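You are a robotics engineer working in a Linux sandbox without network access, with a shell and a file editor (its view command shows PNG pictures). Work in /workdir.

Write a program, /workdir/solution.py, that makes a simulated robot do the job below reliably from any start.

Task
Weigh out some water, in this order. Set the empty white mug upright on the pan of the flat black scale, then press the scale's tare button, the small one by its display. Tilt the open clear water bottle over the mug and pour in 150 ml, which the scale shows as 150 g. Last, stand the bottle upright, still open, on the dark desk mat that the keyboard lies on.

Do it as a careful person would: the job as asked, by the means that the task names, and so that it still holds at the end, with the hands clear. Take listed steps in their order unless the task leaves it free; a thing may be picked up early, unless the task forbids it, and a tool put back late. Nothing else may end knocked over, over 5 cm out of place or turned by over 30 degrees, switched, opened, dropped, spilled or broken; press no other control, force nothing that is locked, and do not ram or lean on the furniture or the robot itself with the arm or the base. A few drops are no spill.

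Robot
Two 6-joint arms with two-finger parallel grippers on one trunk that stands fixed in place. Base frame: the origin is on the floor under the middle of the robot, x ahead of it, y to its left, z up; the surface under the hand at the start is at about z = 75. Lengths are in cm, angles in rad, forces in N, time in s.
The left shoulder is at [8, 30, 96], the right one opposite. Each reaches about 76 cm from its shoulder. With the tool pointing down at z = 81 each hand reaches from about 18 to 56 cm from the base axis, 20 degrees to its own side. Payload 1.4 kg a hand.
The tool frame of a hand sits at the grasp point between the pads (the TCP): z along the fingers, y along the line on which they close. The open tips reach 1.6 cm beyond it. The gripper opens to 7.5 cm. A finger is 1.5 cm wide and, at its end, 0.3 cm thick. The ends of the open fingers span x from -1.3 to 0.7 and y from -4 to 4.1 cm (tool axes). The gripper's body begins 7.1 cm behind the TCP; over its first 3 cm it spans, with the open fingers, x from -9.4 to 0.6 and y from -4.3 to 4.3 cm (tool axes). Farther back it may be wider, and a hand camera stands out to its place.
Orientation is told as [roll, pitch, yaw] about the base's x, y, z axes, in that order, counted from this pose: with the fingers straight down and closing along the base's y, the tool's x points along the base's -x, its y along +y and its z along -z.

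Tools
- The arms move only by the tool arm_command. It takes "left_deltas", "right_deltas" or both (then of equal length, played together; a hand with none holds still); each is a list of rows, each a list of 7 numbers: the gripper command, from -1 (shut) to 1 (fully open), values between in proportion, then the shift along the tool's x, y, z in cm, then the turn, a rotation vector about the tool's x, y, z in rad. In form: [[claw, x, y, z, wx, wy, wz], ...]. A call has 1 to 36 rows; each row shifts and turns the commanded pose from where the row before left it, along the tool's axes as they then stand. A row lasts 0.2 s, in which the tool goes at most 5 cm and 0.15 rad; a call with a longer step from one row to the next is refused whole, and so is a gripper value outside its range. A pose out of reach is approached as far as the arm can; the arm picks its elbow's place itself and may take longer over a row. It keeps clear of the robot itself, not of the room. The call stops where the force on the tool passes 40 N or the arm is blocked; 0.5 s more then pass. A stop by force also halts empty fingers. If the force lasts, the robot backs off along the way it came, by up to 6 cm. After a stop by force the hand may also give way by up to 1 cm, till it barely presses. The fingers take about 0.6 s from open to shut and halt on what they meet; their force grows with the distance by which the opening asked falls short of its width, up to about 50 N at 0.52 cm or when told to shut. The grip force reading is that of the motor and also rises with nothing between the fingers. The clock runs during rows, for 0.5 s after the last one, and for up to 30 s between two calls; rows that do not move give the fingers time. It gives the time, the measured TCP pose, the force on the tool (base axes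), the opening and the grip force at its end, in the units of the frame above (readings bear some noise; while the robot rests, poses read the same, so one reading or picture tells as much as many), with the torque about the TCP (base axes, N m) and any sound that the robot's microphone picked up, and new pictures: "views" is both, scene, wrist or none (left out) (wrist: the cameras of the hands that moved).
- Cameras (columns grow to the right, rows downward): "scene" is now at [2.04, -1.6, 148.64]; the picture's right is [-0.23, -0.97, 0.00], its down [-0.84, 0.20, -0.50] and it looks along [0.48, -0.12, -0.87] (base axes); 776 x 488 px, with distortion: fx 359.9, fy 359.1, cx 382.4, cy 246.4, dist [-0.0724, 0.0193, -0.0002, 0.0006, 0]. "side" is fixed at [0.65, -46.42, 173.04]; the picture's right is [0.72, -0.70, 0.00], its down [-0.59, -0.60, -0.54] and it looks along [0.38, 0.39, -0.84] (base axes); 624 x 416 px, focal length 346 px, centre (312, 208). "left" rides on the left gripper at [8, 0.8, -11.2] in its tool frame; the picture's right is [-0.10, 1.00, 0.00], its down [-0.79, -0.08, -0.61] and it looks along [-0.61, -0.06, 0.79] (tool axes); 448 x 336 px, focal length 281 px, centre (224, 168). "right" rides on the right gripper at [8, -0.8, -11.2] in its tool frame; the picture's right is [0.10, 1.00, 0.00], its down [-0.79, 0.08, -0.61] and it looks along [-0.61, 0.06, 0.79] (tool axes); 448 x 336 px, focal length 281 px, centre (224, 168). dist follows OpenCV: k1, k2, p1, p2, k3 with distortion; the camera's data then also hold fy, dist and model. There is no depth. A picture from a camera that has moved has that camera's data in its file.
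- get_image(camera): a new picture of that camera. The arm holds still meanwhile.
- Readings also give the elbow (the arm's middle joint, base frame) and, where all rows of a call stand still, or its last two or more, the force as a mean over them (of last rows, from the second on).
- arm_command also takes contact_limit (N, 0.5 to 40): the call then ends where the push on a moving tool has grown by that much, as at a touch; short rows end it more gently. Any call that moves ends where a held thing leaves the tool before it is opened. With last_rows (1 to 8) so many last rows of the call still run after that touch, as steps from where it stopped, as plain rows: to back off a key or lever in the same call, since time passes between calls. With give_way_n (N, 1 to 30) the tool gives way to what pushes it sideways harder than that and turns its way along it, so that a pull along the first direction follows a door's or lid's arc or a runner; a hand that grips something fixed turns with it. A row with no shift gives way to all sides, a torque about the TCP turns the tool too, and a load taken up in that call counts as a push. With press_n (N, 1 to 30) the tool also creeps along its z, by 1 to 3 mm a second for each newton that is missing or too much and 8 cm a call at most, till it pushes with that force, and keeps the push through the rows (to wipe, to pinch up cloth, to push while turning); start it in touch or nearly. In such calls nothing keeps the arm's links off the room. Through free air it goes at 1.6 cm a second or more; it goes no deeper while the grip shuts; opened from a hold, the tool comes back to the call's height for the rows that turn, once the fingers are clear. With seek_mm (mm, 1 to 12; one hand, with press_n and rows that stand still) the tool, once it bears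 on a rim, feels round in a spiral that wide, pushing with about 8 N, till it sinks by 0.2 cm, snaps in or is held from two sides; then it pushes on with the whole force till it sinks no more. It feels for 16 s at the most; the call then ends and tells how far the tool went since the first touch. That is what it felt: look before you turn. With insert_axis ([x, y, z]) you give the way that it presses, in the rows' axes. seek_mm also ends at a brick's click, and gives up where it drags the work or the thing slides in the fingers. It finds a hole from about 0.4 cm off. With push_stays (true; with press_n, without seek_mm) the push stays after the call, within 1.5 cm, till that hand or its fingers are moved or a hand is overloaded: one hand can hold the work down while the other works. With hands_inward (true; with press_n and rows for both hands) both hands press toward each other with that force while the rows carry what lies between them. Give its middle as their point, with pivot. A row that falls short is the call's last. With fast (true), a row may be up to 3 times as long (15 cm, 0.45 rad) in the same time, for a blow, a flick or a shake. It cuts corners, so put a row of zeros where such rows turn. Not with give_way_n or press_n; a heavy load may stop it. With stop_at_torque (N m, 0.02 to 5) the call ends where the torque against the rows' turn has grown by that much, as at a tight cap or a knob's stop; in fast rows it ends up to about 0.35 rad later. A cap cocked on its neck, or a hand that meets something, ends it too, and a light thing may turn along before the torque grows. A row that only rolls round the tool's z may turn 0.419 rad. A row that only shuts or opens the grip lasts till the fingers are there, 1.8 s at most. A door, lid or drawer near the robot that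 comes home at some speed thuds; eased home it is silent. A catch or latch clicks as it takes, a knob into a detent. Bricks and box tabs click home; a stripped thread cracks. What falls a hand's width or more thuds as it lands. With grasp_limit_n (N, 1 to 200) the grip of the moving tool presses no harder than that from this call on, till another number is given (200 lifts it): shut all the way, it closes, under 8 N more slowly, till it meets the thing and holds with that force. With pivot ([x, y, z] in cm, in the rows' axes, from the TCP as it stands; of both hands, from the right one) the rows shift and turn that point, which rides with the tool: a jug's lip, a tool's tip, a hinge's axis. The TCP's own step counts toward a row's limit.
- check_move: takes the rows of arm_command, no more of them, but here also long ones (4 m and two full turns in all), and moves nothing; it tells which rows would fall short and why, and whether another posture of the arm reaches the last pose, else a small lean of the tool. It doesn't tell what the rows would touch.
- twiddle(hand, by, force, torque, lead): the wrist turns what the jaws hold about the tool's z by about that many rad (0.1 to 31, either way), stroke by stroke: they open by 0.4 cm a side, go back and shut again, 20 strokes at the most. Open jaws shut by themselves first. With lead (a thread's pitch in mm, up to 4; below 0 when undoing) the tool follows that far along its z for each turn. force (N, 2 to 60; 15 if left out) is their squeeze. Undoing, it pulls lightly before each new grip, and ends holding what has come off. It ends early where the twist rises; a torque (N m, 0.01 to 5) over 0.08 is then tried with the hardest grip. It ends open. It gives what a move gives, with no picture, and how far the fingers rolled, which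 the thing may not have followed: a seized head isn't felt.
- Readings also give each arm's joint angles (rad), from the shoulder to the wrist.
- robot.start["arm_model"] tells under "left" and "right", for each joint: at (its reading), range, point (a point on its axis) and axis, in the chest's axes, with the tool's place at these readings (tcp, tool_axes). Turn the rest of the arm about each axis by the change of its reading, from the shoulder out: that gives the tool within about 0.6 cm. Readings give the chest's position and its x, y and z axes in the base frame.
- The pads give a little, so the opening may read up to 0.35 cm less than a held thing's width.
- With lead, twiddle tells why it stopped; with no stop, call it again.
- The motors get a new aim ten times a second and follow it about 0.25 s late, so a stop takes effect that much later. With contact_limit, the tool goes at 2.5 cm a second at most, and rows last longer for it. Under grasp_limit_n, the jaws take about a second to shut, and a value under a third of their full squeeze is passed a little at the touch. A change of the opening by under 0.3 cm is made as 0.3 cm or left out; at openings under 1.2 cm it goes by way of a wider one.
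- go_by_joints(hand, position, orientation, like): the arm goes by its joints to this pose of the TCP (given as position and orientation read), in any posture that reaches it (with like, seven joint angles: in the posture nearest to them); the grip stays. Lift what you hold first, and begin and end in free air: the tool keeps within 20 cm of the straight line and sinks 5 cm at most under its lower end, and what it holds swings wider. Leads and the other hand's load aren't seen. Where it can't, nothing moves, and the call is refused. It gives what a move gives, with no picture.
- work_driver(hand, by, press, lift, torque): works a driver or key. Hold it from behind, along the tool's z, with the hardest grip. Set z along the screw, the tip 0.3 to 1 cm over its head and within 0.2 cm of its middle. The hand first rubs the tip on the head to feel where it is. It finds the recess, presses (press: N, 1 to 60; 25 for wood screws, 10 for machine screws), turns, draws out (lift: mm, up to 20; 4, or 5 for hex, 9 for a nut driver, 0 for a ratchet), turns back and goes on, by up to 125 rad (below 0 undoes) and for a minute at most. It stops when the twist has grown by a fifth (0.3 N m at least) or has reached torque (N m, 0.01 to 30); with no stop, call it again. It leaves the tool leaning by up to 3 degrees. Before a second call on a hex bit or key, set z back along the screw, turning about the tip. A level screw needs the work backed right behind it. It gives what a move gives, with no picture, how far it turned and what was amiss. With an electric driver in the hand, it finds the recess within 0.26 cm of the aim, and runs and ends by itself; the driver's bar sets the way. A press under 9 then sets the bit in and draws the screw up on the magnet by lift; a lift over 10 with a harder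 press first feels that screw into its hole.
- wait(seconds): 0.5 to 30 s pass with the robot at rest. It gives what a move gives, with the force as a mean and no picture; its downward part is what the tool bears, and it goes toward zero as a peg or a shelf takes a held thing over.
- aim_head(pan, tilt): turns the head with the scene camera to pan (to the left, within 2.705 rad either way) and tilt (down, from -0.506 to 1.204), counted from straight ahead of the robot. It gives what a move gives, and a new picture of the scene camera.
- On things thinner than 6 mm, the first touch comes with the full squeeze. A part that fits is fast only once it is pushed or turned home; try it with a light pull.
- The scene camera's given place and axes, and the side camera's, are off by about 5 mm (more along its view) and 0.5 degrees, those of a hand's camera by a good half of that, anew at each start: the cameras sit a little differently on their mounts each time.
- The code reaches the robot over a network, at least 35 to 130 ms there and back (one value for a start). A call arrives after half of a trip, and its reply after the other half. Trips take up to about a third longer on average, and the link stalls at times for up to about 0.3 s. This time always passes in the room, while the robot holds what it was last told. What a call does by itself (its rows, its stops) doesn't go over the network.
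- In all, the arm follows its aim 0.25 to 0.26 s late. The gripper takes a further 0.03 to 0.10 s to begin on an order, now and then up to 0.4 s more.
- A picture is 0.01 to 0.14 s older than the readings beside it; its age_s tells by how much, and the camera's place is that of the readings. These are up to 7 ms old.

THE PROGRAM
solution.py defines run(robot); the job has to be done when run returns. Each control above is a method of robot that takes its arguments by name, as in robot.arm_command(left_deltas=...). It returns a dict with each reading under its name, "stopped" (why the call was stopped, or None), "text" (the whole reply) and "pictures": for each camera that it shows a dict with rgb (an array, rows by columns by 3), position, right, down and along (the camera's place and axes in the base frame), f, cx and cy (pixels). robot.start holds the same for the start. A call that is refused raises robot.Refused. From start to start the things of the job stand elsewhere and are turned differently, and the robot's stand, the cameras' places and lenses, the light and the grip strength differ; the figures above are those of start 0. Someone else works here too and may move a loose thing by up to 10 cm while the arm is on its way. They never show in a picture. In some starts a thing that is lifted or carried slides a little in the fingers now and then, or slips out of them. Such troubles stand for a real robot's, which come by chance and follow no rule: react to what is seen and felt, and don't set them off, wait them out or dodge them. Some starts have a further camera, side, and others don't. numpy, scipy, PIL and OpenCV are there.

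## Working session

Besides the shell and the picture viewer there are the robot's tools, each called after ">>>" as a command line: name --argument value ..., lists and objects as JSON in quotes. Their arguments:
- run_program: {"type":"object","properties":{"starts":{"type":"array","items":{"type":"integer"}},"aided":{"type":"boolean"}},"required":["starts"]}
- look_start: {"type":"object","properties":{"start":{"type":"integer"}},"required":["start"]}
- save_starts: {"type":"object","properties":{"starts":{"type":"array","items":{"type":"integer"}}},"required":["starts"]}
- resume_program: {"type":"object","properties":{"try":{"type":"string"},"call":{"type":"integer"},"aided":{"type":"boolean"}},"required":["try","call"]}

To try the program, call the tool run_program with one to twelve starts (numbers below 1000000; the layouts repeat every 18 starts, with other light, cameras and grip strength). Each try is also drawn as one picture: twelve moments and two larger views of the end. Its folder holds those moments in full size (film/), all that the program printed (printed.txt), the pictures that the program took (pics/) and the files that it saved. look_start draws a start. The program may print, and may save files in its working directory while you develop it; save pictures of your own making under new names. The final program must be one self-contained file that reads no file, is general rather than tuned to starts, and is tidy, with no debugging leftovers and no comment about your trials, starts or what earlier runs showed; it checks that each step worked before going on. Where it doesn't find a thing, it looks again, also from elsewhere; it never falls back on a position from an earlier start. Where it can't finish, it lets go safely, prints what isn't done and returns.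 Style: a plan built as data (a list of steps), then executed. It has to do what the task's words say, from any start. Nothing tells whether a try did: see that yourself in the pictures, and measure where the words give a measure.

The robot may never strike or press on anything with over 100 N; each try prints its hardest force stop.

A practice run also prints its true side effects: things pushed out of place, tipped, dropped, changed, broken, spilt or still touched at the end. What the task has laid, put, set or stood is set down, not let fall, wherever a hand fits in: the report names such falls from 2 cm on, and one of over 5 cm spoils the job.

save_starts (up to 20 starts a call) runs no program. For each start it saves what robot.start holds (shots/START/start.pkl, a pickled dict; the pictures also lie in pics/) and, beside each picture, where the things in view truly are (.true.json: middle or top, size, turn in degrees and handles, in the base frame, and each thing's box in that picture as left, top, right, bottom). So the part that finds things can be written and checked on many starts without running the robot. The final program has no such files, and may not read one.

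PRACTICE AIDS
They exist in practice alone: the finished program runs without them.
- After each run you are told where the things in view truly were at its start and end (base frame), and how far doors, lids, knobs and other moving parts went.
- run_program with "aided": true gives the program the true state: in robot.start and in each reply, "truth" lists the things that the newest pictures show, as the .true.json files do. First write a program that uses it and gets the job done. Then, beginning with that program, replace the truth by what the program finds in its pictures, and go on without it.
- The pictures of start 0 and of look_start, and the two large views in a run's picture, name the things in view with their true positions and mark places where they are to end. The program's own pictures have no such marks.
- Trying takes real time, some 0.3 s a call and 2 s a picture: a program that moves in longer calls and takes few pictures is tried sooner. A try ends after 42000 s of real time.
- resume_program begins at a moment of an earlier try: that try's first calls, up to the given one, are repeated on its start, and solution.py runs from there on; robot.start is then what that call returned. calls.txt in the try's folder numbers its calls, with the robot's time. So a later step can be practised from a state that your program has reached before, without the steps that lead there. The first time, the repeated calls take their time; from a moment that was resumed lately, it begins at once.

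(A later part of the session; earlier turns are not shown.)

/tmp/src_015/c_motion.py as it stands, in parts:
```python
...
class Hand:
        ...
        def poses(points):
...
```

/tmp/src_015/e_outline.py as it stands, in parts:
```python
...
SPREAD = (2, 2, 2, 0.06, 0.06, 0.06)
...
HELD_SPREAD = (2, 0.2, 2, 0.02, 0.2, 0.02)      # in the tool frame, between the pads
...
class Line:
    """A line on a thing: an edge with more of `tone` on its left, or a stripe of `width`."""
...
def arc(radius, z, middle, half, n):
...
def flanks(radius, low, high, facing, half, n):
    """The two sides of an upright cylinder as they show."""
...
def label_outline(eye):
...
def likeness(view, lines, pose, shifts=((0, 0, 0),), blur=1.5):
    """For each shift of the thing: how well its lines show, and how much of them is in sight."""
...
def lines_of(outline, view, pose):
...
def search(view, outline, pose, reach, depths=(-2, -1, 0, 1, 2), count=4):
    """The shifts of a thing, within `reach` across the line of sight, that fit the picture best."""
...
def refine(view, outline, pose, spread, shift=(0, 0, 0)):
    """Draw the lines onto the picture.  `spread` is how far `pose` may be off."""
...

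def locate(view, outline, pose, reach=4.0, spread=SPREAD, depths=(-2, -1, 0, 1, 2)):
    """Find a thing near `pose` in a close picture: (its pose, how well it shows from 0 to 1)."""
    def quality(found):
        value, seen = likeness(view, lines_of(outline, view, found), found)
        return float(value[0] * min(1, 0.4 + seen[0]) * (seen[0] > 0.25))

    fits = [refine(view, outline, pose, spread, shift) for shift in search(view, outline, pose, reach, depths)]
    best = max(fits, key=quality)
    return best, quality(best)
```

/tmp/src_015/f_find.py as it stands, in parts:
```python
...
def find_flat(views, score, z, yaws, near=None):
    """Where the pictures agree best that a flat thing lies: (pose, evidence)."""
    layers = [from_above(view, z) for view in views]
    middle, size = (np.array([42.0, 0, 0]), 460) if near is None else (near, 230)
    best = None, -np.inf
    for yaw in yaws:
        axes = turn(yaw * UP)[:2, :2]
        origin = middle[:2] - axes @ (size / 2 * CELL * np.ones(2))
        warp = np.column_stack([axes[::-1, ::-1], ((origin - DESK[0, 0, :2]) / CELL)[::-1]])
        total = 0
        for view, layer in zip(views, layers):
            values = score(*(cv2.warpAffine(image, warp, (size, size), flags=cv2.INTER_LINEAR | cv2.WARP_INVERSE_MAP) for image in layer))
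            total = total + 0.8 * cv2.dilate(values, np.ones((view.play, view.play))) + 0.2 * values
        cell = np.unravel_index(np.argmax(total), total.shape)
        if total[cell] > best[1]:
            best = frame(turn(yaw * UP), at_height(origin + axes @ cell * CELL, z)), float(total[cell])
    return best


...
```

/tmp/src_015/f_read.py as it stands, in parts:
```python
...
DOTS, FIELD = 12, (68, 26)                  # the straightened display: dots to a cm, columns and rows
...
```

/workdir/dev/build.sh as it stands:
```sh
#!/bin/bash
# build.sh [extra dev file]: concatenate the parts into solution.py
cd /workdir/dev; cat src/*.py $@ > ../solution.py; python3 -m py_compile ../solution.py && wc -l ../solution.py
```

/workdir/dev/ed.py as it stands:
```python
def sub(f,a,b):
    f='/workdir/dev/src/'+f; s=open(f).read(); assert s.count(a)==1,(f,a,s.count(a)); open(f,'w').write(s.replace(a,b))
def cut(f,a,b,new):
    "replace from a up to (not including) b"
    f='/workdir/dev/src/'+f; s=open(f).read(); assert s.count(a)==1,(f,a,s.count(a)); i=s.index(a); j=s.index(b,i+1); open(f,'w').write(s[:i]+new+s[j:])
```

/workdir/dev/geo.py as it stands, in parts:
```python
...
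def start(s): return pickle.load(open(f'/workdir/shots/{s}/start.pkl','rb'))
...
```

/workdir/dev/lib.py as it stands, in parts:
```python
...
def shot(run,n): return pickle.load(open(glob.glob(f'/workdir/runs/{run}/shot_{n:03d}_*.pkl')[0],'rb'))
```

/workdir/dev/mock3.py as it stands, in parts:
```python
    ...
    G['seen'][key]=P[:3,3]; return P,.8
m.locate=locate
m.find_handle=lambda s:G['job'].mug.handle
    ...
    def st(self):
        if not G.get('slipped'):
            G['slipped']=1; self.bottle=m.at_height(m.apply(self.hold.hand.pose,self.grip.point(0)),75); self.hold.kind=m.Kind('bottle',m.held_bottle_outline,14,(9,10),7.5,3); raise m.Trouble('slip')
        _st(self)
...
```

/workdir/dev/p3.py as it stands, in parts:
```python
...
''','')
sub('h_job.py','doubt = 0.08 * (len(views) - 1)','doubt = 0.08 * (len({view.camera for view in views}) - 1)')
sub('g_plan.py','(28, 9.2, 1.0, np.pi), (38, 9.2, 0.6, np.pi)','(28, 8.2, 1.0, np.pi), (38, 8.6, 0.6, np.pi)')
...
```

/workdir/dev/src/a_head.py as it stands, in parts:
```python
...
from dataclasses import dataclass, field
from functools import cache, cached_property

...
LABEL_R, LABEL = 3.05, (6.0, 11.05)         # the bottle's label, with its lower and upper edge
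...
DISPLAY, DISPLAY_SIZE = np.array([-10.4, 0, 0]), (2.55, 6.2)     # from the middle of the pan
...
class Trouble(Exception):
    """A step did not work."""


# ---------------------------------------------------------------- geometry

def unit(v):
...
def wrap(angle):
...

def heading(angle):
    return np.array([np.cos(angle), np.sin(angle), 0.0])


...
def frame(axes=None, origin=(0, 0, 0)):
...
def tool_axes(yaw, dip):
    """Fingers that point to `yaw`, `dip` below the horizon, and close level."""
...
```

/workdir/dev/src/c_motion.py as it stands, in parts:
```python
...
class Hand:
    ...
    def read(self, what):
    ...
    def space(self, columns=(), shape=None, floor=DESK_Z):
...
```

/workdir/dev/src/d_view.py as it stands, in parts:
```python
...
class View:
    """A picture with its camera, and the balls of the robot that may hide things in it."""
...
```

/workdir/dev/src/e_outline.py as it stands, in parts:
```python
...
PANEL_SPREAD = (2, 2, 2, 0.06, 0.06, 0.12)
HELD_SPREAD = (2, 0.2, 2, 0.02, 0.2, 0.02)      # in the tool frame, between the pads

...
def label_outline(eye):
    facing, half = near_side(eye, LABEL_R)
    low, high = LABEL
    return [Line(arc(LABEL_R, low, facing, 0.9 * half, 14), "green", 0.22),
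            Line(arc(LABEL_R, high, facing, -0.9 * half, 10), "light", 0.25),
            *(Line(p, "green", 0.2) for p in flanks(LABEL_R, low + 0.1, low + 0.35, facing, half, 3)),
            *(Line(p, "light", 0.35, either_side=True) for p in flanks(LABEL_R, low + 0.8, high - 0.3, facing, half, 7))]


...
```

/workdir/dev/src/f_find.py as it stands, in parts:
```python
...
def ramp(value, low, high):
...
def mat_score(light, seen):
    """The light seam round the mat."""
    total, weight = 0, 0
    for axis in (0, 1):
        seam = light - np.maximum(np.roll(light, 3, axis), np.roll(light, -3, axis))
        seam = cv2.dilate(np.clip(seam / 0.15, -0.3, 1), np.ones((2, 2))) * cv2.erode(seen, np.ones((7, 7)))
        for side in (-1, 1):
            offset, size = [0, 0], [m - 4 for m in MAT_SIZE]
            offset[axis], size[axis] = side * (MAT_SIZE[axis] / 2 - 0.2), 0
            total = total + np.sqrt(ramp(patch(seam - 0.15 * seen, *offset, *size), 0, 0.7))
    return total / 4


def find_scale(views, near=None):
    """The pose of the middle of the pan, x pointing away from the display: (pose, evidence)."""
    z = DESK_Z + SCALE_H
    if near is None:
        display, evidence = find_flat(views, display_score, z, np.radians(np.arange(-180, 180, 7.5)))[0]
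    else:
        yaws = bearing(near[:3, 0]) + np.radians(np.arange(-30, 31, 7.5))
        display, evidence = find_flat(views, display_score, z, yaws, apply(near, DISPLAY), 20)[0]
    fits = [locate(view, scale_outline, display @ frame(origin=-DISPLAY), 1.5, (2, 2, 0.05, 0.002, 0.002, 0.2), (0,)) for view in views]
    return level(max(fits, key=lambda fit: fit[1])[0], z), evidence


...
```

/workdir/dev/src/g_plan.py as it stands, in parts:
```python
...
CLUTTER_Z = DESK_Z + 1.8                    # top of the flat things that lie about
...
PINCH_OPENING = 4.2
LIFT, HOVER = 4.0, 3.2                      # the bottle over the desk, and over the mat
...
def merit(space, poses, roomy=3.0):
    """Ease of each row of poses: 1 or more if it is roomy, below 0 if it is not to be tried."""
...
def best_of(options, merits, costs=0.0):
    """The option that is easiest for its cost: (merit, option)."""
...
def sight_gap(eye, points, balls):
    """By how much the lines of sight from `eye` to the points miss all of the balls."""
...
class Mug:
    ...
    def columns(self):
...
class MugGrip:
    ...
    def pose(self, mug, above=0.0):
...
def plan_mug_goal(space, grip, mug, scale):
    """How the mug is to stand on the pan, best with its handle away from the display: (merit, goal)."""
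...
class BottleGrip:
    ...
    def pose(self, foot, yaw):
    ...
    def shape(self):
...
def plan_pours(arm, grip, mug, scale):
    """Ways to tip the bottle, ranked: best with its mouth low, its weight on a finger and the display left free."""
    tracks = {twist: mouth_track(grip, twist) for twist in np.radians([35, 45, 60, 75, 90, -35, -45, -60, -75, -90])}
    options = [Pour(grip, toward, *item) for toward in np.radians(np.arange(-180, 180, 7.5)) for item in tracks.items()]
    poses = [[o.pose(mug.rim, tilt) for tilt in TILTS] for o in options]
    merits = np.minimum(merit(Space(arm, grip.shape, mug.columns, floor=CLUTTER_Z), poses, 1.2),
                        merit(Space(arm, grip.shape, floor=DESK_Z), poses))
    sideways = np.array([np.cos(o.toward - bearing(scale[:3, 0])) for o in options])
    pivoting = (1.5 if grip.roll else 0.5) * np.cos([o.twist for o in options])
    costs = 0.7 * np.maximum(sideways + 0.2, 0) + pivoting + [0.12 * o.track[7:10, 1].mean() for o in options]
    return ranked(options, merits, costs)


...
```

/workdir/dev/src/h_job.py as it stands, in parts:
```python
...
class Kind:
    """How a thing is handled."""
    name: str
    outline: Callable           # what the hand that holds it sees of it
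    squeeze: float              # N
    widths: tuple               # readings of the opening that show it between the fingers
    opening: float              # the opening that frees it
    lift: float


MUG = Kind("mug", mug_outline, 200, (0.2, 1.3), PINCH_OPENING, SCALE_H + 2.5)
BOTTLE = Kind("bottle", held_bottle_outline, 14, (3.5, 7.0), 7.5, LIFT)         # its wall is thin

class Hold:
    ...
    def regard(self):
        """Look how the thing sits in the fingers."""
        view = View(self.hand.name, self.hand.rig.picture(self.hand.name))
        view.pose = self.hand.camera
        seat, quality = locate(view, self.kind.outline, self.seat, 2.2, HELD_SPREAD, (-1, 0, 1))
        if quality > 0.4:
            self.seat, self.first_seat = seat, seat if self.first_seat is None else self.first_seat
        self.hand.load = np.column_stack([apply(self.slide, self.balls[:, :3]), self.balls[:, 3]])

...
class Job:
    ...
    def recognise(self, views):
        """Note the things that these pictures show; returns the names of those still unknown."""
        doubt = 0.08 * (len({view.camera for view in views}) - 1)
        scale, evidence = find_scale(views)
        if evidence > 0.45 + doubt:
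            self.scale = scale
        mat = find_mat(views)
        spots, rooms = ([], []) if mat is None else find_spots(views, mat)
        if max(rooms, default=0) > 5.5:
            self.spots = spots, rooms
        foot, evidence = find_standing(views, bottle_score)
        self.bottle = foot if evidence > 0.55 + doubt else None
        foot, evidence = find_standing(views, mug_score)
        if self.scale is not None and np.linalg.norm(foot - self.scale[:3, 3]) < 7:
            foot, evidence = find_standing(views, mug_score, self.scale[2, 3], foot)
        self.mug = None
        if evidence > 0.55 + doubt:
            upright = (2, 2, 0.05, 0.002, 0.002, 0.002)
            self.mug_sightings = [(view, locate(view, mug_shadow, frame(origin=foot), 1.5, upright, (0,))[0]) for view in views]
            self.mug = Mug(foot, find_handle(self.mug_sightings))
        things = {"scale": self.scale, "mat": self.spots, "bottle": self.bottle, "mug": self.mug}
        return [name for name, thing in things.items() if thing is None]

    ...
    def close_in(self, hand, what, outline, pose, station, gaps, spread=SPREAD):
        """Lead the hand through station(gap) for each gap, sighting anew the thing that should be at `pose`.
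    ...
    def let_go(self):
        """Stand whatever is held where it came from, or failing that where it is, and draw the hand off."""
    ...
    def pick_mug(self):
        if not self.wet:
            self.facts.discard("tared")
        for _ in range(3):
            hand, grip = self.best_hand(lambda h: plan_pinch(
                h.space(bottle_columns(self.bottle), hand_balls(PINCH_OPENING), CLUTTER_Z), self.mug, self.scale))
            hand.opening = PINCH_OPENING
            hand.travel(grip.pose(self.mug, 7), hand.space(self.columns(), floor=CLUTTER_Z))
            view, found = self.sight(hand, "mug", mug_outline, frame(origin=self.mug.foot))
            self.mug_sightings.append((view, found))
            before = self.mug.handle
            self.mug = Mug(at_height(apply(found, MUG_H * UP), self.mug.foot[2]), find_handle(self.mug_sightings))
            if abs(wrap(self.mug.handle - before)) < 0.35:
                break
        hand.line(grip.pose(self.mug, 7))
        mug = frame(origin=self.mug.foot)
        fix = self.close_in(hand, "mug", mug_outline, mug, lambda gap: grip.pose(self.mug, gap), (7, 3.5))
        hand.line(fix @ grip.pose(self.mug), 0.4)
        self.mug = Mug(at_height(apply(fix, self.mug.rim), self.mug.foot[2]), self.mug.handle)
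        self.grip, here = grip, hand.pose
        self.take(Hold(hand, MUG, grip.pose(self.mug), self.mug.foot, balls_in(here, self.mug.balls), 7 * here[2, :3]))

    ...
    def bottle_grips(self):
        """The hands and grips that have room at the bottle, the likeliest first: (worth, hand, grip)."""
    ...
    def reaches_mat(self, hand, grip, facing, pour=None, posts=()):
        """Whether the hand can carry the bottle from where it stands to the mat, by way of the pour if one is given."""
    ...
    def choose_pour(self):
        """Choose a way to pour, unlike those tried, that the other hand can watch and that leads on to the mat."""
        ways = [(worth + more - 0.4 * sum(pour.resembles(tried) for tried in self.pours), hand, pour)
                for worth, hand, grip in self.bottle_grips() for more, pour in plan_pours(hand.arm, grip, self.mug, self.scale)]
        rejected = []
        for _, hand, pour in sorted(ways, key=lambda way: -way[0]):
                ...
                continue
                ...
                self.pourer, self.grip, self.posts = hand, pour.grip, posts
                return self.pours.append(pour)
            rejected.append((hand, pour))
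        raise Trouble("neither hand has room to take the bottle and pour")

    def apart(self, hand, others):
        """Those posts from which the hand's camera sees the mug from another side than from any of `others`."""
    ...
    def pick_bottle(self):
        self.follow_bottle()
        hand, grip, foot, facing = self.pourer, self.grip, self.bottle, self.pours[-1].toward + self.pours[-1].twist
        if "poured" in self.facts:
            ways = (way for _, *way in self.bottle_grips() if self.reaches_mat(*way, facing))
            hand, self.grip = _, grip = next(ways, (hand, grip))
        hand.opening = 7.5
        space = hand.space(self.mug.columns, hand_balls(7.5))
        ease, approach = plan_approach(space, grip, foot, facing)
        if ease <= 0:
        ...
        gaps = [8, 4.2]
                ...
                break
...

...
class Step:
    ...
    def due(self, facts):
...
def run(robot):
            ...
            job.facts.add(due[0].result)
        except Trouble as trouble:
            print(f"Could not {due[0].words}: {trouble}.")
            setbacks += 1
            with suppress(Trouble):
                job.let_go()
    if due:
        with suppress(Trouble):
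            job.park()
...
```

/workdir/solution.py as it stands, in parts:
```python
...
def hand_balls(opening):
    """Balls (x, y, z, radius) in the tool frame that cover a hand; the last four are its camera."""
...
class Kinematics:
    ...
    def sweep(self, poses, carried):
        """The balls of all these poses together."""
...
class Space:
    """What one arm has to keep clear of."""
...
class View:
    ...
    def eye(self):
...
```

```bash
cd /workdir/dev; python - <<'EOF'
from ed import *
f='/workdir/dev/src/e_outline.py'; s=open(f).read()
i=s.index('def locate(')
s=s[:i]+'''def fit_quality(view, outline, pose):
    """How well a thing shows at this pose, from 0 to 1."""
    value, seen = likeness(view, lines_of(outline, view, pose), pose)
    return float(value[0] * min(1, 0.4 + seen[0]) * (seen[0] > 0.25))


def locate(view, outline, pose, reach=4.0, spread=SPREAD, depths=(-2, -1, 0, 1, 2)):
    """Find a thing near `pose` in a close picture: (its pose, how well it shows)."""
    fits = [refine(view, outline, pose, spread, shift) for shift in search(view, outline, pose, reach, depths)]
    return max(((fit, fit_quality(view, outline, fit)) for fit in fits), key=lambda fit: fit[1])
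'''
open(f,'w').write(s)
EOF
cat > t43.py <<'EOF'
from lib import *
M=float(sys.argv[1]); kind=sys.argv[2]; O=held_bottle_outline if kind=='bottle' else mug_outline
for run in sorted(os.path.basename(r) for p in sys.argv[3:] for r in glob.glob(f'/workdir/runs/{p}')):
    H=[f for f in sorted(glob.glob(f'/workdir/runs/{run}/held_*.pkl')) if kind in pickle.load(open(f,'rb'))[0]]; out=[]; seat=first=None; gains=[]
    for k,f in enumerate(H):
        n=int(os.path.basename(f)[5:8]); _,p,fit,q=pickle.load(open(f,'rb')); d=shot(run,n); cam=os.path.basename(glob.glob(f'/workdir/runs/{run}/shot_{n:03d}_*')[0])[9:-4]
        v=View(cam,d['pictures'][cam]); v.pose=np.linalg.inv(geo.pose(d,cam))@v.pose
        if seat is None or '/take/' in d['tag'] and '/take/' not in tag: seat,first=p,None
        tag=d['tag']
        s,q=locate(v,O,seat,2.2,HELD_SPREAD,(-1,0,1)); q0=fit_quality(v,O,seat)
        if first is not None: gains.append(q-q0)
        if q>max(.4,q0+M*(first is not None)):
            seat=s; first=s if first is None else first; S=seat@np.linalg.inv(first)
            out.append(f'{k}:{q0:.2f}>{q:.2f} {S[0,3]:.1f},{S[2,3]:.1f},{np.degrees(Rotation.from_matrix(S[:3,:3]).as_rotvec())[1]:.0f}°')
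    if H: print(run,len(H),f'gain {np.median(gains):.2f}',' | '.join(out[:7]),flush=True)
EOF
(python t43.py .15 bottle '014*' '017_start1001' '017_start64' > o0.txt 2>&1 & python t43.py .15 bottle '015*' '019*' > o1.txt 2>&1; wait); cat o0.txt o1.txt
```

```text
014_start11 38 gain 0.05 0:0.25>0.52 0.0,-0.0,0° | 1:0.51>0.74 -0.1,0.1,3° | 2:0.10>0.73 -0.0,0.3,2° | 9:0.63>0.79 0.1,0.2,2°
014_start12 31 gain 0.08 0:0.12>0.66 0.0,0.0,0° | 1:0.52>0.68 0.4,-0.1,3° | 4:0.59>0.77 0.5,-0.2,4° | 10:0.37>0.74 0.6,-0.2,4° | 11:0.63>0.78 0.5,-0.2,3° | 27:0.54>0.74 0.6,-0.2,3° | 30:0.20>0.72 0.8,-0.2,4°
014_start13 32 gain 0.04 0:0.19>0.76 0.0,0.0,0° | 4:0.60>0.78 0.1,-0.1,-2°
014_start14 34 gain 0.04 0:0.10>0.57 0.0,-0.0,0° | 13:0.58>0.77 0.0,-0.0,-0° | 14:0.53>0.77 0.0,-0.0,0° | 27:0.55>0.74 0.0,0.0,0° | 30:0.44>0.70 0.1,-0.0,0° | 31:0.42>0.72 0.0,-0.1,0° | 33:0.48>0.64 -0.1,0.0,-0°
014_start15 41 gain 0.06 0:0.25>0.65 0.0,-0.0,-0° | 2:0.06>0.74 0.3,-0.0,1° | 13:0.65>0.81 0.3,-0.0,0° | 17:0.55>0.79 0.3,0.0,0° | 32:0.59>0.74 0.5,-0.1,2° | 39:0.48>0.68 0.3,0.0,0°
014_start16 28 gain 0.05 0:0.33>0.42 0.0,0.0,-0° | 1:0.41>0.61 -0.3,0.3,1° | 4:0.41>0.56 -0.1,0.1,3° | 27:0.40>0.58 -0.4,0.4,1°
014_start17 32 gain 0.01 0:0.13>0.56 0.0,0.0,0° | 15:0.44>0.60 0.9,-0.5,9° | 18:0.47>0.63 1.0,-0.5,10° | 30:0.34>0.49 1.2,-0.6,11°
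017_start1001 33 gain 0.07 0:0.17>0.79 0.0,0.0,-0° | 1:0.52>0.76 0.1,0.0,-0° | 6:0.60>0.77 0.1,-0.1,1° | 7:0.55>0.78 0.2,-0.1,1° | 8:0.61>0.81 0.0,-0.1,0° | 9:0.20>0.80 0.2,-0.1,0° | 11:0.65>0.81 0.2,-0.1,1°
017_start64 73 gain 0.12 0:0.08>0.40 0.0,0.0,0° | 43:0.05>0.40 0.0,0.0,-0° | 45:0.24>0.42 -0.7,-0.7,3° | 49:-0.01>0.44 -2.3,0.6,-0° | 72:0.21>0.43 1.8,-0.0,11°
015_start37 32 gain 0.07 0:0.33>0.44 0.0,0.0,-0° | 1:0.33>0.68 -0.4,1.0,-1° | 20:0.56>0.74 -0.4,0.9,-1° | 21:0.41>0.75 -0.4,1.0,-2° | 31:0.42>0.65 -0.3,1.0,1°
015_start39 35 gain 0.02 0:0.29>0.49 0.0,0.0,0° | 2:0.39>0.61 -0.3,0.3,1° | 17:0.58>0.77 -0.2,0.2,3° | 19:0.57>0.79 -0.1,0.2,3°
015_start40 29 gain 0.07 0:0.18>0.61 -0.0,0.0,0° | 4:0.59>0.74 0.3,-0.1,3° | 8:0.58>0.74 0.3,-0.1,2° | 9:0.50>0.76 0.3,-0.1,2° | 14:0.48>0.77 0.2,-0.2,2° | 16:0.60>0.78 0.3,-0.2,2°
015_start41 41 gain 0.11 0:0.02>0.55 0.0,0.0,-0° | 1:0.50>0.65 -0.2,0.5,0° | 7:0.19>0.55 0.3,0.4,5° | 35:0.44>0.62 0.0,0.4,2° | 39:0.13>0.71 -0.1,0.7,-6° | 40:-0.00>0.76 0.1,0.7,-4°
015_start42 39 gain 0.01 0:0.24>0.43 0.0,0.0,0° | 1:0.22>0.65 -0.0,0.4,2°
015_start46 8 gain 0.02 0:0.13>0.49 0.0,0.0,-0° | 5:-0.01>0.45 -0.0,0.0,-0°
019_start100 33 gain 0.04 9:0.13>0.42 0.0,0.0,0° | 17:0.35>0.51 -0.9,0.6,-1° | 31:0.28>0.45 0.4,-0.2,5°
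019_start1000 34 gain 0.04 0:0.17>0.46 0.0,0.0,0° | 2:0.26>0.64 -0.4,0.2,2° | 6:0.25>0.45 0.2,-0.2,1° | 32:0.29>0.47 0.2,-0.3,4° | 33:0.13>0.42 -0.6,0.2,9°
019_start64 24 gain 0.02 3:0.25>0.49 0.0,0.0,0°
019_start82 26 gain 0.02 0:0.00>0.66 0.0,0.0,-0° | 1:0.21>0.65 0.1,-0.0,-1° | 4:0.16>0.66 0.2,0.0,-5°
```

```bash
cd /workdir/dev; python - <<'EOF'
from ed import *
sub('h_job.py','''    outline: Callable           # what the hand that holds it sees of it
''','''    outline: Callable           # what the hand that holds it sees of it
    sure: float                 # the quality from which on that sight is believed
''')
sub('h_job.py','Kind("mug", mug_outline, 200,','Kind("mug", mug_outline, 0.4, 200,')
sub('h_job.py','Kind("bottle", held_bottle_outline, 14, (3.5, 7.0), 7.5, LIFT)         #','Kind("bottle", held_bottle_outline, 0.54, 14, (3.5, 7.0), 7.5, LIFT)       #')
sub('h_job.py','''        if quality > 0.4:
            self.seat, self.first_seat = seat, seat if self.first_seat is None else self.first_seat
''','''        if quality > self.kind.sure:
            if self.first_seat is None:
                self.seat = self.first_seat = seat
            elif quality > fit_quality(view, self.kind.outline, self.seat) + 0.15:
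                self.seat = seat
''')
EOF
sed -i "s/m.Kind('bottle',m.held_bottle_outline,14/m.Kind('bottle',m.held_bottle_outline,.5,14/; s/^m.locate=locate/m.locate=locate; m.fit_quality=lambda *a:.8/" mock3.py
python t43.py .15 mug '01[459]*' | cut -c1-200; sed -n 75,144p src/b_kin.py; python - <<'EOF'
import sys; sys.path.insert(0,'/workdir/dev')
import geo
print(geo.start(10)['arm_model']['left']['range'])
EOF
```

```text
014_start11 3 gain 0.30 0:0.17>0.46 0.0,0.0,-0° | 1:0.27>0.49 0.1,-0.1,0° | 2:0.22>0.60 0.1,0.1,0°
014_start12 3 gain 0.06 0:0.13>0.57 -0.0,0.0,0°
014_start13 5 gain 0.22 0:0.03>0.53 0.0,0.0,0° | 2:0.28>0.65 0.1,0.2,-0° | 4:0.10>0.60 0.1,0.4,-1°
014_start14 3 gain 0.21 0:-0.00>0.55 0.0,0.0,-0° | 1:0.29>0.58 0.1,-0.1,-0°
014_start15 3 gain 0.09 0:0.05>0.58 0.0,0.0,-0°
014_start16 3 gain 0.05 0:0.12>0.52 0.0,0.0,-0°
014_start17 3 gain 0.06 0:0.16>0.49 0.0,-0.0,-0°
015_start37 3 gain 0.03 0:0.22>0.57 0.0,0.0,0°
015_start39 3 gain 0.04 0:0.18>0.49 -0.0,-0.0,0°
015_start40 3 gain 0.11 0:0.03>0.58 0.0,0.0,0° | 2:0.37>0.54 -0.1,0.0,-0°
015_start41 3 gain 0.37 0:0.01>0.62 0.0,0.0,0° | 1:0.12>0.59 0.2,1.0,-2° | 2:0.34>0.60 0.4,0.9,-2°
015_start42 3 gain 0.05 0:0.03>0.61 0.0,0.0,-0°
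015_start46 3 gain 0.07 0:-0.04>0.60 0.0,-0.0,0°
019_start100 3 gain 0.26 0:-0.01>0.57 0.0,-0.0,-0° | 2:0.12>0.54 0.2,0.3,0°
019_start1000 3 gain 0.02 0:0.02>0.51 0.0,0.0,-0°
019_start64 3 gain 0.00 0:0.15>0.50 0.0,-0.0,0°
019_start82 3 gain 0.04 0:0.14>0.60 0.0,0.0,-0°
            bend = np.arccos((r * r + h * h - self.upper ** 2 - self.fore ** 2) / (2 * self.upper * self.fore))
        a = np.arctan2(r, h) - np.arctan2(self.fore * np.sin(bend), self.upper + self.fore * np.cos(bend))
        b = bend - self.crook
        return np.stack([swivel, a, b, total - a - b, yaw, roll], -1)

    def slack(self, q):
        """How far each posture is from a joint's end or a singular one; below 0 if out of reach."""
        q = np.atleast_2d(q)
        ends = np.minimum(q - self.low, self.high - q).min(1)
        wrist = self.chain(np.nan_to_num(q))[4]
        singular = np.minimum.reduce([q[:, 2] + self.crook - 0.3, 1.45 - abs(q[:, 4]),
                                      (np.linalg.norm((wrist - self.base)[:, :2], axis=1) - 11) / 20])
        return np.nan_to_num(np.minimum(ends, singular), nan=-1)

    def balls(self, q, carried):
        """Centres and radii of balls that cover the arm and, last, `carried` (tool frame)."""
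        shoulder, elbow, corner, pitch, wrist, across, poses = self.chain(np.nan_to_num(q))
        links = [(shoulder + (elbow - shoulder) * t, 4.0) for t in (0.25, 0.5, 0.75)] + [(elbow, 4.8)]
        links += [(corner + (pitch - corner) * t, 3.8) for t in (0, 0.25, 0.5, 0.75, 1)]
        links += [((pitch + wrist) / 2, 3.4), (wrist - 4.5 * across, 3.6), (wrist - 7.5 * across, 3.8)]
        hand = carried[:, :3] @ poses[:, :3, :3].transpose(0, 2, 1) + poses[:, None, :3, 3]
        centres = np.concatenate([np.stack([c for c, _ in links], 1), hand], 1)
        return centres, np.concatenate([[r for _, r in links], carried[:, 3]])

    def sweep(self, poses, carried):
        """The balls of all these poses together."""
        centres, radii = self.balls(self.joints(poses), carried)
        return centres.reshape(1, -1, 3), np.tile(radii, len(poses))


LINK_BALLS, UPPER_BALLS = 12, 3


def box_distance(points, low, high):
    beyond = np.maximum(np.subtract(low, points), np.subtract(points, high))
    return np.linalg.norm(np.maximum(beyond, 0), axis=-1) + np.minimum(beyond.max(-1), 0)


def column_distance(points, centre, radius, top):
    side = np.linalg.norm(points[..., :2] - np.asarray(centre)[:2], axis=-1) - radius
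    above = points[..., 2] - top
    return np.hypot(np.maximum(side, 0), np.maximum(above, 0)) + np.minimum(np.maximum(side, above), 0)


@dataclass
class Space:
    """What one arm has to keep clear of."""
    arm: Kinematics
    carried: np.ndarray                              # balls of the hand and its load
    columns: list = field(default_factory=list)      # (centre, radius, top) of standing things
    others: tuple = None                             # balls of the other arm
    floor: float = DESK_Z

    def clearance(self, q):
        centres, radii = self.arm.balls(q, self.carried)
        gaps = [box_distance(centres, (-9, -44, 79), (16, 44, 86.4)), column_distance(centres, (-3, 0), 4, 200)]
        gaps += [column_distance(centres, *column) for column in self.columns]
        gap = (np.min(gaps, 0) - radii).min(1)
        gap = np.minimum(gap, (centres[..., 2] - radii)[:, UPPER_BALLS:].min(1) - self.floor)
        hand, hand_radii = centres[:, LINK_BALLS - 3:], radii[LINK_BALLS - 3:]
        gap = np.minimum(gap, (column_distance(hand, self.arm.base, 5.5, 100) - hand_radii).min(1))
        pairs = [(hand, hand_radii, centres[:, :UPPER_BALLS], radii[:UPPER_BALLS]),
                 (centres[:, LINK_BALLS + 15:], radii[LINK_BALLS + 15:], centres[:, 3:7], radii[3:7])]
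        if self.others is not None:
            pairs.append((centres, radii + 1, *self.others))
        for a, ra, b, rb in pairs:
            squares = (a * a).sum(-1)[:, :, None] + (b * b).sum(-1)[:, None] - 2 * a @ b.transpose(0, 2, 1)
            gap = np.minimum(gap, (np.sqrt(np.maximum(squares, 0)) - ra[:, None] - rb).min((1, 2)))
        return gap

[[-2.58309, 3.01942], [-1.53589, 2.05949], [0.0, 0.0], [0.03491, 3.05433], [-1.53589, 1.53589], [0.03491, 3.10669], [-2.05949, 2.05949]]
```

```bash
cd /workdir/dev; python - <<'EOF'
from ed import *
sub('h_job.py','''        hand, grip, foot, facing = self.pourer, self.grip, self.bottle, self.pours[-1].toward + self.pours[-1].twist
        if "poured" in self.facts:
            ways = (way for _, *way in self.bottle_grips() if self.reaches_mat(*way, facing))
            hand, self.grip = _, grip = next(ways, (hand, grip))
        hand.opening = 7.5
''','''        facing = self.pours[-1].toward + self.pours[-1].twist
        if "poured" in self.facts:
            ways = ((hand, grip) for _, hand, grip in self.bottle_grips() if self.reaches_mat(hand, grip, facing))
            self.pourer, self.grip = next(ways, (self.pourer, self.grip))
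        hand, grip, foot = self.pourer, self.grip, self.bottle
        hand.opening = 7.5
''')
sub('h_job.py','''                return self.pours.append(pour)
''','''                self.pours.append(pour)
                return
''')
EOF
./build.sh; python -m pyflakes ../solution.py 2>&1 | head; awk 'length>120{print FILENAME":"FNR": "length}' src/*.py | wc -l;  awk 'length>120{print FILENAME":"FNR":"$0}' src/*.py; cat src/f_read.py
```

```text
1968 ../solution.py
python3.13: No module named pyflakes
17
src/c_motion.py:69:    """Poses, as low as may be, that take a load to `goal` untipped: the hand only shifts and turns about the vertical."""
src/e_outline.py:76:            *(Line(p, "light", 0.35, either_side=True) for p in flanks(LABEL_R, low + 0.8, high - 0.3, facing, half, 7))]
src/f_find.py:38:    label = ramp(likeness(view, label_outline(view.eye - feet), np.eye(4), feet, 1.8)[0], 0.1, 0.5) + ramp(green, 0.01, 0.1)
src/f_find.py:76:        covered = cv2.fillConvexPoly(np.zeros(view.rgb.shape[:2], np.float32), cv2.convexHull(body.round().astype(np.int32)), 1)
src/f_find.py:165:    fits = [locate(view, scale_outline, display @ frame(origin=-DISPLAY), 1.5, (2, 2, 0.05, 0.002, 0.002, 0.2), (0,)) for view in views]
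src/f_read.py:10:    "3": [(10, 54, 16, 63, 28, 66, 40, 62, 44, 51, 37, 39, 24, 36), (24, 36, 40, 32, 47, 19, 41, 7, 28, 3, 14, 7, 9, 15)],
src/f_read.py:45:                dots = (points + (left - 1 - lefts[-1] / 2, -23.5)) * (size, -0.93 * size) + np.array(FIELD) * fine / 2 - 0.5
src/g_plan.py:126:    options = [tool_axes(*o) for o in itertools.product(np.radians(np.arange(-180, 180, 10)), np.radians([86, 78, 70, 60]))]
src/g_plan.py:182:    options = [Approach(grip, yaw, slope) for yaw in np.radians(np.arange(-180, 180, step)) for slope in (0.15, 0.5, 1.0)]
src/g_plan.py:184:    return best_of(options, merit(space, poses, 2.5), [0.12 * abs(wrap(o.yaw - facing)) + 0.25 * o.slope for o in options])
src/g_plan.py:271:    ease = merit(Space(hand.arm, hand_balls(7.5), columns, pourer.arm.sweep(tipped, pour.grip.shape), CLUTTER_Z), poses[:, None], 4.5)
src/g_plan.py:274:    gaps = np.array([min(sight_gap(eye, targets, blocks).min(), sight_gap(eye, targets[:4], mug.balls).min()) for eye in eyes])
src/h_job.py:289:            self.mug_sightings = [(view, locate(view, mug_shadow, frame(origin=foot), 1.5, upright, (0,))[0]) for view in views]
src/h_job.py:419:            ease, goal = plan_mug_goal(hand.space(self.columns(), hand_balls(PINCH_OPENING), CLUTTER_Z), self.grip, self.mug, self.scale)
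src/h_job.py:471:                grips.append((min(ease, 0.7) - 0.15 * rank - 0.02 * np.linalg.norm(hand.arm.base - self.bottle), hand, grip))
src/h_job.py:486:                for worth, hand, grip in self.bottle_grips() for more, pour in plan_pours(hand.arm, grip, self.mug, self.scale)]
src/h_job.py:564:            fix = self.close_in(hand, "bottle", bottle_outline, frame(origin=foot), lambda gap: approach.pose(foot, gap), gaps)


# ---------------------------------------------------------------- reading the display

# The pen strokes of each sign, as x, y, x, y, ... in hundredths of the font's size.
GLYPHS = {
    "0": [(28, 66, 13, 57, 8, 34, 13, 12, 28, 3, 43, 12, 47, 34, 43, 57, 28, 66)],
    "1": [(30, 66, 30, 4), (28, 65, 12, 54), (11, 4, 47, 4)],
    "2": [(10, 53, 16, 63, 28, 66, 41, 62, 45, 50, 38, 37, 18, 19, 9, 5), (9, 4, 47, 4)],
    "3": [(10, 54, 16, 63, 28, 66, 40, 62, 44, 51, 37, 39, 24, 36), (24, 36, 40, 32, 47, 19, 41, 7, 28, 3, 14, 7, 9, 15)],
    "4": [(39, 3, 39, 65), (38, 65, 6, 20), (6, 19, 50, 19)],
    "5": [(45, 65, 15, 65), (15, 65, 12, 36), (13, 37, 28, 42, 42, 36, 47, 23, 41, 8, 27, 3, 14, 7, 9, 14)],
    "6": [(45, 58, 40, 64, 30, 66, 16, 59, 10, 35, 14, 11, 29, 3, 42, 9, 47, 22, 42, 36, 30, 41, 17, 36, 11, 27)],
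    "7": [(8, 65, 47, 65), (47, 63, 33, 39, 25, 19, 22, 3)],
    "8": [(28, 36, 15, 41, 11, 52, 16, 63, 28, 66, 40, 63, 45, 52, 41, 41, 28, 36),
          (28, 36, 13, 31, 9, 19, 14, 7, 28, 3, 42, 7, 47, 19, 43, 31, 28, 36)],
    "9": [(11, 11, 16, 5, 26, 3, 40, 10, 46, 34, 42, 58, 27, 66, 14, 60, 9, 47, 14, 33, 26, 28, 39, 33, 45, 42)],
    "g": [(44, 34, 38, 45, 26, 48, 13, 42, 9, 25, 13, 7, 25, 1, 38, 5, 44, 16), (45, 48, 45, 0),
          (45, 0, 40, -15, 27, -19, 16, -16, 11, -11)],
    "-": [(8, 26, 26, 26)],
    " ": [],
}
ADVANCE = {" ": 29.7, "-": 33.3}
DOTS, FIELD = 12, (68, 26)                  # the straightened display: dots to a cm, columns and rows
NUMBERS = np.arange(-30, 560)


@cache
def stroke_points(sign):
    strokes = [np.reshape(stroke, (-1, 2)) for stroke in GLYPHS[sign]]
    return [CubicSpline(np.arange(len(s)), s)(np.linspace(0, len(s) - 1, 6 * len(s))) for s in strokes]


@cache
def typeset():
    """Each of NUMBERS as the display would show it."""
    fine, pages = 6, []
    for number in NUMBERS:
        text = f"{number} g"
        lefts = np.cumsum([0] + [ADVANCE.get(sign, 55.6) for sign in text])
        size = min(2.21, 513 / lefts[-1]) / 100 * DOTS * fine
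        page = np.zeros((FIELD[1] * fine, FIELD[0] * fine), np.uint8)
        for sign, left in zip(text, lefts):
            for points in stroke_points(sign):
                dots = (points + (left - 1 - lefts[-1] / 2, -23.5)) * (size, -0.93 * size) + np.array(FIELD) * fine / 2 - 0.5
                cv2.polylines(page, [np.int32(16 * dots)], False, 255, round(8.5 * size), cv2.LINE_AA, 4)
        pages.append(cv2.resize(page, FIELD, interpolation=cv2.INTER_AREA))
    return np.array(pages, np.float32)


def standardised(pages):
    """Pages without their shading, as rows of length 1."""
    pages = pages - ndimage.gaussian_filter(pages, (0, 9, 4))
    return unit(pages.reshape(len(pages), -1) + 1e-9).astype(np.float32)


class Reader:
    """Reads the display in the pictures of a camera that stays where it is."""

    def __init__(self, view, scale):
        self.scale = scale
        corner = view.project(self.dots()[13:15, 34:36])
        to_dots = np.linalg.inv(np.column_stack([corner[0, 1] - corner[0, 0], corner[1, 0] - corner[0, 0]]))
        offsets = np.stack(np.meshgrid(np.arange(-6, 7), np.arange(-6, 7)), -1)
        self.patterns = []
        for blur in (0.75, 1.25):
            kernel = np.exp(-0.5 * np.square(offsets @ np.linalg.inv(to_dots * blur).T).sum(-1))
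            self.patterns.append(standardised(np.array([cv2.filter2D(page, -1, kernel) for page in typeset()])))

    def dots(self, margin=0):
        across, down = np.meshgrid(*((np.arange(-margin, n + margin) - (n - 1) / 2) / DOTS for n in FIELD))
        return apply(self.scale, DISPLAY - np.stack([down, across, 0 * down], -1))

    def read(self, view, expected):
        """The number shown, or None if it is not legible; a near tie goes to the one nearer `expected`."""
        grey = sample(view.rgb.mean(2, dtype=np.float32), view.project(self.dots(2)), cv2.INTER_CUBIC)
        paper = cv2.GaussianBlur(cv2.morphologyEx(grey, cv2.MORPH_CLOSE, np.ones((9, 9))), (0, 0), 1.5)
        ink = np.maximum(1 - grey / (paper + 1), 0)
        ink /= ndimage.gaussian_filter1d(ndimage.maximum_filter1d(ink[4:-4].max(0), 15), 4) + 0.12
        pages = [cv2.getRectSubPix(ink, FIELD, ((ink.shape[1] - 1) / 2 + x, (ink.shape[0] - 1) / 2 + y))
                 for x in np.arange(-1.5, 1.6, 0.75) for y in np.arange(-1.5, 1.6, 0.75)]
        pages = standardised(np.array(pages))
        match = np.max([(patterns @ pages.T).max(1) for patterns in self.patterns], 0)
        best = np.argmax(match - np.minimum(0.0003 * abs(NUMBERS - expected), 0.03))
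        return int(NUMBERS[best]) if match[best] > 0.78 else None
```

```bash
cd /workdir/dev; cat > p4.py <<'EOF'
from ed import *
sub('c_motion.py','"""Poses, as low as may be, that take a load to `goal` untipped: the hand only shifts and turns about the vertical."""','"""Poses, as low as may be, that take a load to `goal` untipped: it only shifts and turns about the vertical."""')
sub('e_outline.py','''    return [Line(arc(LABEL_R, low, facing, 0.9 * half, 14), "green", 0.22),''','''    sides = flanks(LABEL_R, low + 0.8, high - 0.3, facing, half, 7)
    return [Line(arc(LABEL_R, low, facing, 0.9 * half, 14), "green", 0.22),''')
sub('e_outline.py','for p in flanks(LABEL_R, low + 0.8, high - 0.3, facing, half, 7))]','for p in sides)]')
sub('f_find.py','''    label = ramp(likeness(view, label_outline(view.eye - feet), np.eye(4), feet, 1.8)[0], 0.1, 0.5) + ramp(green, 0.01, 0.1)
''','''    edges, _ = likeness(view, label_outline(view.eye - feet), np.eye(4), feet, 1.8)
    label = ramp(edges, 0.1, 0.5) + ramp(green, 0.01, 0.1)
''')
sub('f_find.py','''        covered = cv2.fillConvexPoly(np.zeros(view.rgb.shape[:2], np.float32), cv2.convexHull(body.round().astype(np.int32)), 1)
''','''        hull = cv2.convexHull(body.round().astype(np.int32))
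        covered = cv2.fillConvexPoly(np.zeros(view.rgb.shape[:2], np.float32), hull, 1)
''')
sub('f_find.py','''    fits = [locate(view, scale_outline, display @ frame(origin=-DISPLAY), 1.5, (2, 2, 0.05, 0.002, 0.002, 0.2), (0,)) for view in views]
''','''    fits = [locate(view, scale_outline, display @ frame(origin=-DISPLAY), 1.5, LEVEL_SPREAD, (0,)) for view in views]
''')
sub('e_outline.py','''HELD_SPREAD = (2,''','''LEVEL_SPREAD = (2, 2, 0.05, 0.002, 0.002, 0.2)
HELD_SPREAD = (2,''')
sub('f_read.py','(24, 36, 40, 32, 47, 19, 41, 7, 28, 3, 14, 7, 9, 15)],','\n          (24, 36, 40, 32, 47, 19, 41, 7, 28, 3, 14, 7, 9, 15)],')
sub('f_read.py','24, 36), \n','24, 36),\n')
sub('f_read.py','''                dots = (points + (left - 1 - lefts[-1] / 2, -23.5)) * (size, -0.93 * size) + np.array(FIELD) * fine / 2 - 0.5
''','''                dots = middle + (points + (left - 1 - lefts[-1] / 2, -23.5)) * (size, -0.93 * size)
''')
sub('f_read.py','''    fine, pages = 6, []
''','''    fine, pages = 6, []
    middle = np.array(FIELD) * fine / 2 - 0.5
''')
sub('g_plan.py','''    options = [tool_axes(*o) for o in itertools.product(np.radians(np.arange(-180, 180, 10)), np.radians([86, 78, 70, 60]))]
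''','''    options = [tool_axes(yaw, dip) for yaw in all_round(10) for dip in np.radians([86, 78, 70, 60])]
''')
sub('g_plan.py','for yaw in np.radians(np.arange(-180, 180, step)) for','for yaw in all_round(step) for')
sub('g_plan.py','for toward in np.radians(np.arange(-180, 180, 7.5)) for','for toward in all_round(7.5) for')
sub('f_find.py','z, np.radians(np.arange(-180, 180, 7.5)))[0]','z, all_round(7.5))[0]')
sub('a_head.py','''def heading(angle):''','''def all_round(step):
    """Bearings so many degrees apart."""
    return np.radians(np.arange(-180, 180, step))


def heading(angle):''')
sub('g_plan.py','''    return best_of(options, merit(space, poses, 2.5), [0.12 * abs(wrap(o.yaw - facing)) + 0.25 * o.slope for o in options])
''','''    costs = [0.12 * abs(wrap(o.yaw - facing)) + 0.25 * o.slope for o in options]
    return best_of(options, merit(space, poses, 2.5), costs)
''')
sub('g_plan.py','''    ease = merit(Space(hand.arm, hand_balls(7.5), columns, pourer.arm.sweep(tipped, pour.grip.shape), CLUTTER_Z), poses[:, None], 4.5)
''','''    space = Space(hand.arm, hand_balls(7.5), columns, pourer.arm.sweep(tipped, pour.grip.shape), CLUTTER_Z)
    ease = merit(space, poses[:, None], 4.5)
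''')
sub('g_plan.py','''    gaps = np.array([min(sight_gap(eye, targets, blocks).min(), sight_gap(eye, targets[:4], mug.balls).min()) for eye in eyes])
''','''    gaps = np.array([min(*sight_gap(eye, targets, blocks), *sight_gap(eye, targets[:4], mug.balls)) for eye in eyes])
''')
sub('h_job.py','''            upright = (2, 2, 0.05, 0.002, 0.002, 0.002)
            self.mug_sightings = [(view, locate(view, mug_shadow, frame(origin=foot), 1.5, upright, (0,))[0]) for view in views]
''','''            fits = [locate(view, mug_shadow, frame(origin=foot), 1.5, LEVEL_SPREAD, (0,))[0] for view in views]
            self.mug_sightings = list(zip(views, fits))
''')
sub('h_job.py','''            ease, goal = plan_mug_goal(hand.space(self.columns(), hand_balls(PINCH_OPENING), CLUTTER_Z), self.grip, self.mug, self.scale)
''','''            space = hand.space(self.columns(), hand_balls(PINCH_OPENING), CLUTTER_Z)
            ease, goal = plan_mug_goal(space, self.grip, self.mug, self.scale)
''')
sub('h_job.py','''                grips.append((min(ease, 0.7) - 0.15 * rank - 0.02 * np.linalg.norm(hand.arm.base - self.bottle), hand, grip))
''','''                cost = 0.15 * rank + 0.02 * np.linalg.norm(hand.arm.base - self.bottle)
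                grips.append((min(ease, 0.7) - cost, hand, grip))
''')
sub('h_job.py','''                for worth, hand, grip in self.bottle_grips() for more, pour in plan_pours(hand.arm, grip, self.mug, self.scale)]
''','''                for worth, hand, grip in self.bottle_grips()
                for more, pour in plan_pours(hand.arm, grip, self.mug, self.scale)]
''')
sub('h_job.py','''            fix = self.close_in(hand, "bottle", bottle_outline, frame(origin=foot), lambda gap: approach.pose(foot, gap), gaps)
''','''            fix = self.close_in(hand, "bottle", bottle_outline, frame(origin=foot), partial(approach.pose, foot), gaps)
''')
sub('h_job.py','lambda gap: grip.pose(self.mug, gap), (7, 3.5))','partial(grip.pose, self.mug), (7, 3.5))')
sub('a_head.py','from functools import cache, cached_property','from functools import cache, cached_property, partial')
sub('a_head.py','''    """A step did not work."""
''','''    """A step did not work."""


SETBACK = (Trouble, ValueError, cv2.error)          # also a computation that fails on what the pictures gave
''')
sub('h_job.py','''        except Trouble as trouble:
            print(f"Could not {due[0].words}: {trouble}.")
            setbacks += 1
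            with suppress(Trouble):
                job.let_go()
    if due:
        with suppress(Trouble):''','''        except SETBACK as trouble:
            print(f"Could not {due[0].words}: {trouble}.")
            setbacks += 1
            with suppress(*SETBACK):
                job.let_go()
    if due:
        with suppress(*SETBACK):''')
EOF
python p4.py; ./build.sh; awk 'length>120{print FILENAME":"FNR":"$0}' src/*.py
cat > unused.py <<'EOF'
import ast,re,collections
s=open('/workdir/solution.py').read(); t=ast.parse(s); c=collections.Counter(re.findall(r'[A-Za-z_]\w*',s))
names=set()
for n in ast.walk(t):
    if isinstance(n,(ast.FunctionDef,ast.ClassDef)): names.add(n.name)
    elif isinstance(n,ast.Name) and isinstance(n.ctx,ast.Store): names.add(n.id)
    elif isinstance(n,ast.Attribute) and isinstance(n.ctx,ast.Store): names.add(n.attr)
    elif isinstance(n,ast.alias): names.add(n.asname or n.name)
print([n for n in names if c[n]<2])
for f in ast.walk(t):
    if isinstance(f,ast.FunctionDef):
        L={n.id for n in ast.walk(f) if isinstance(n,ast.Name) and isinstance(n.ctx,ast.Load)}
        S={n.id for n in ast.walk(f) if isinstance(n,ast.Name) and isinstance(n.ctx,ast.Store)}|{a.arg for a in f.args.args}
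        u=S-L-{'_','self'}
        if u: print(f.name,u)
EOF
python unused.py; (python mock3.py 100 104 n > o0.txt 2>&1 & python mock3.py 104 108 w slip > o1.txt 2>&1; wait); cut -c1-200 o0.txt o1.txt
```

```text
1987 ../solution.py
[]
panel_outline {'eye'}
mat_score {'weight'}
advance {'brim', 'grams', 'weir'}
100 s 2 mug [ 40. -33.] bot [44. 22.] l g0 tow -105 tw 45 posts 396 cpu 15 OK
101 s 12 mug [ 57. -30.] bot [44. 23.] l g0 tow -128 tw 90 posts 760 cpu 14 OK
102 s 9 mug [ 47. -30.] bot [40. 20.] l g0 tow -180 tw 90 posts 1003 cpu 15 OK
103 s 1 mug [ 38. -21.] bot [43. 14.] l g0 tow -180 tw 90 posts 1043 cpu 15 OK
104 s 5 mug [ 44. -32.] bot [43. 19.] l g0 tow -105 tw 45 posts 452 cpu 17 OK  stand the bottle on the mat: slip.
105 s 17 mug [ 42. -31.] bot [47. 10.] l g0 tow -158 tw 90 posts 1070 cpu 18 OK  stand the bottle on the mat: slip.
106 s 7 mug [ 39. -33.] bot [49.  4.] r g0 tow -142 tw 90 posts 865 cpu 17 OK  stand the bottle on the mat: slip.
107 s 16 mug [ 43. -21.] bot [47. 13.] l g0 tow -135 tw 90 posts 779 cpu 17 OK  stand the bottle on the mat: slip.
```

```bash
cd /workdir/dev; python - <<'EOF'
from ed import *
sub('f_find.py','    total, weight = 0, 0\n','    total = 0\n')
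EOF
./build.sh; cp ../solution.py sol_v1.py
```

```text
1987 ../solution.py
```

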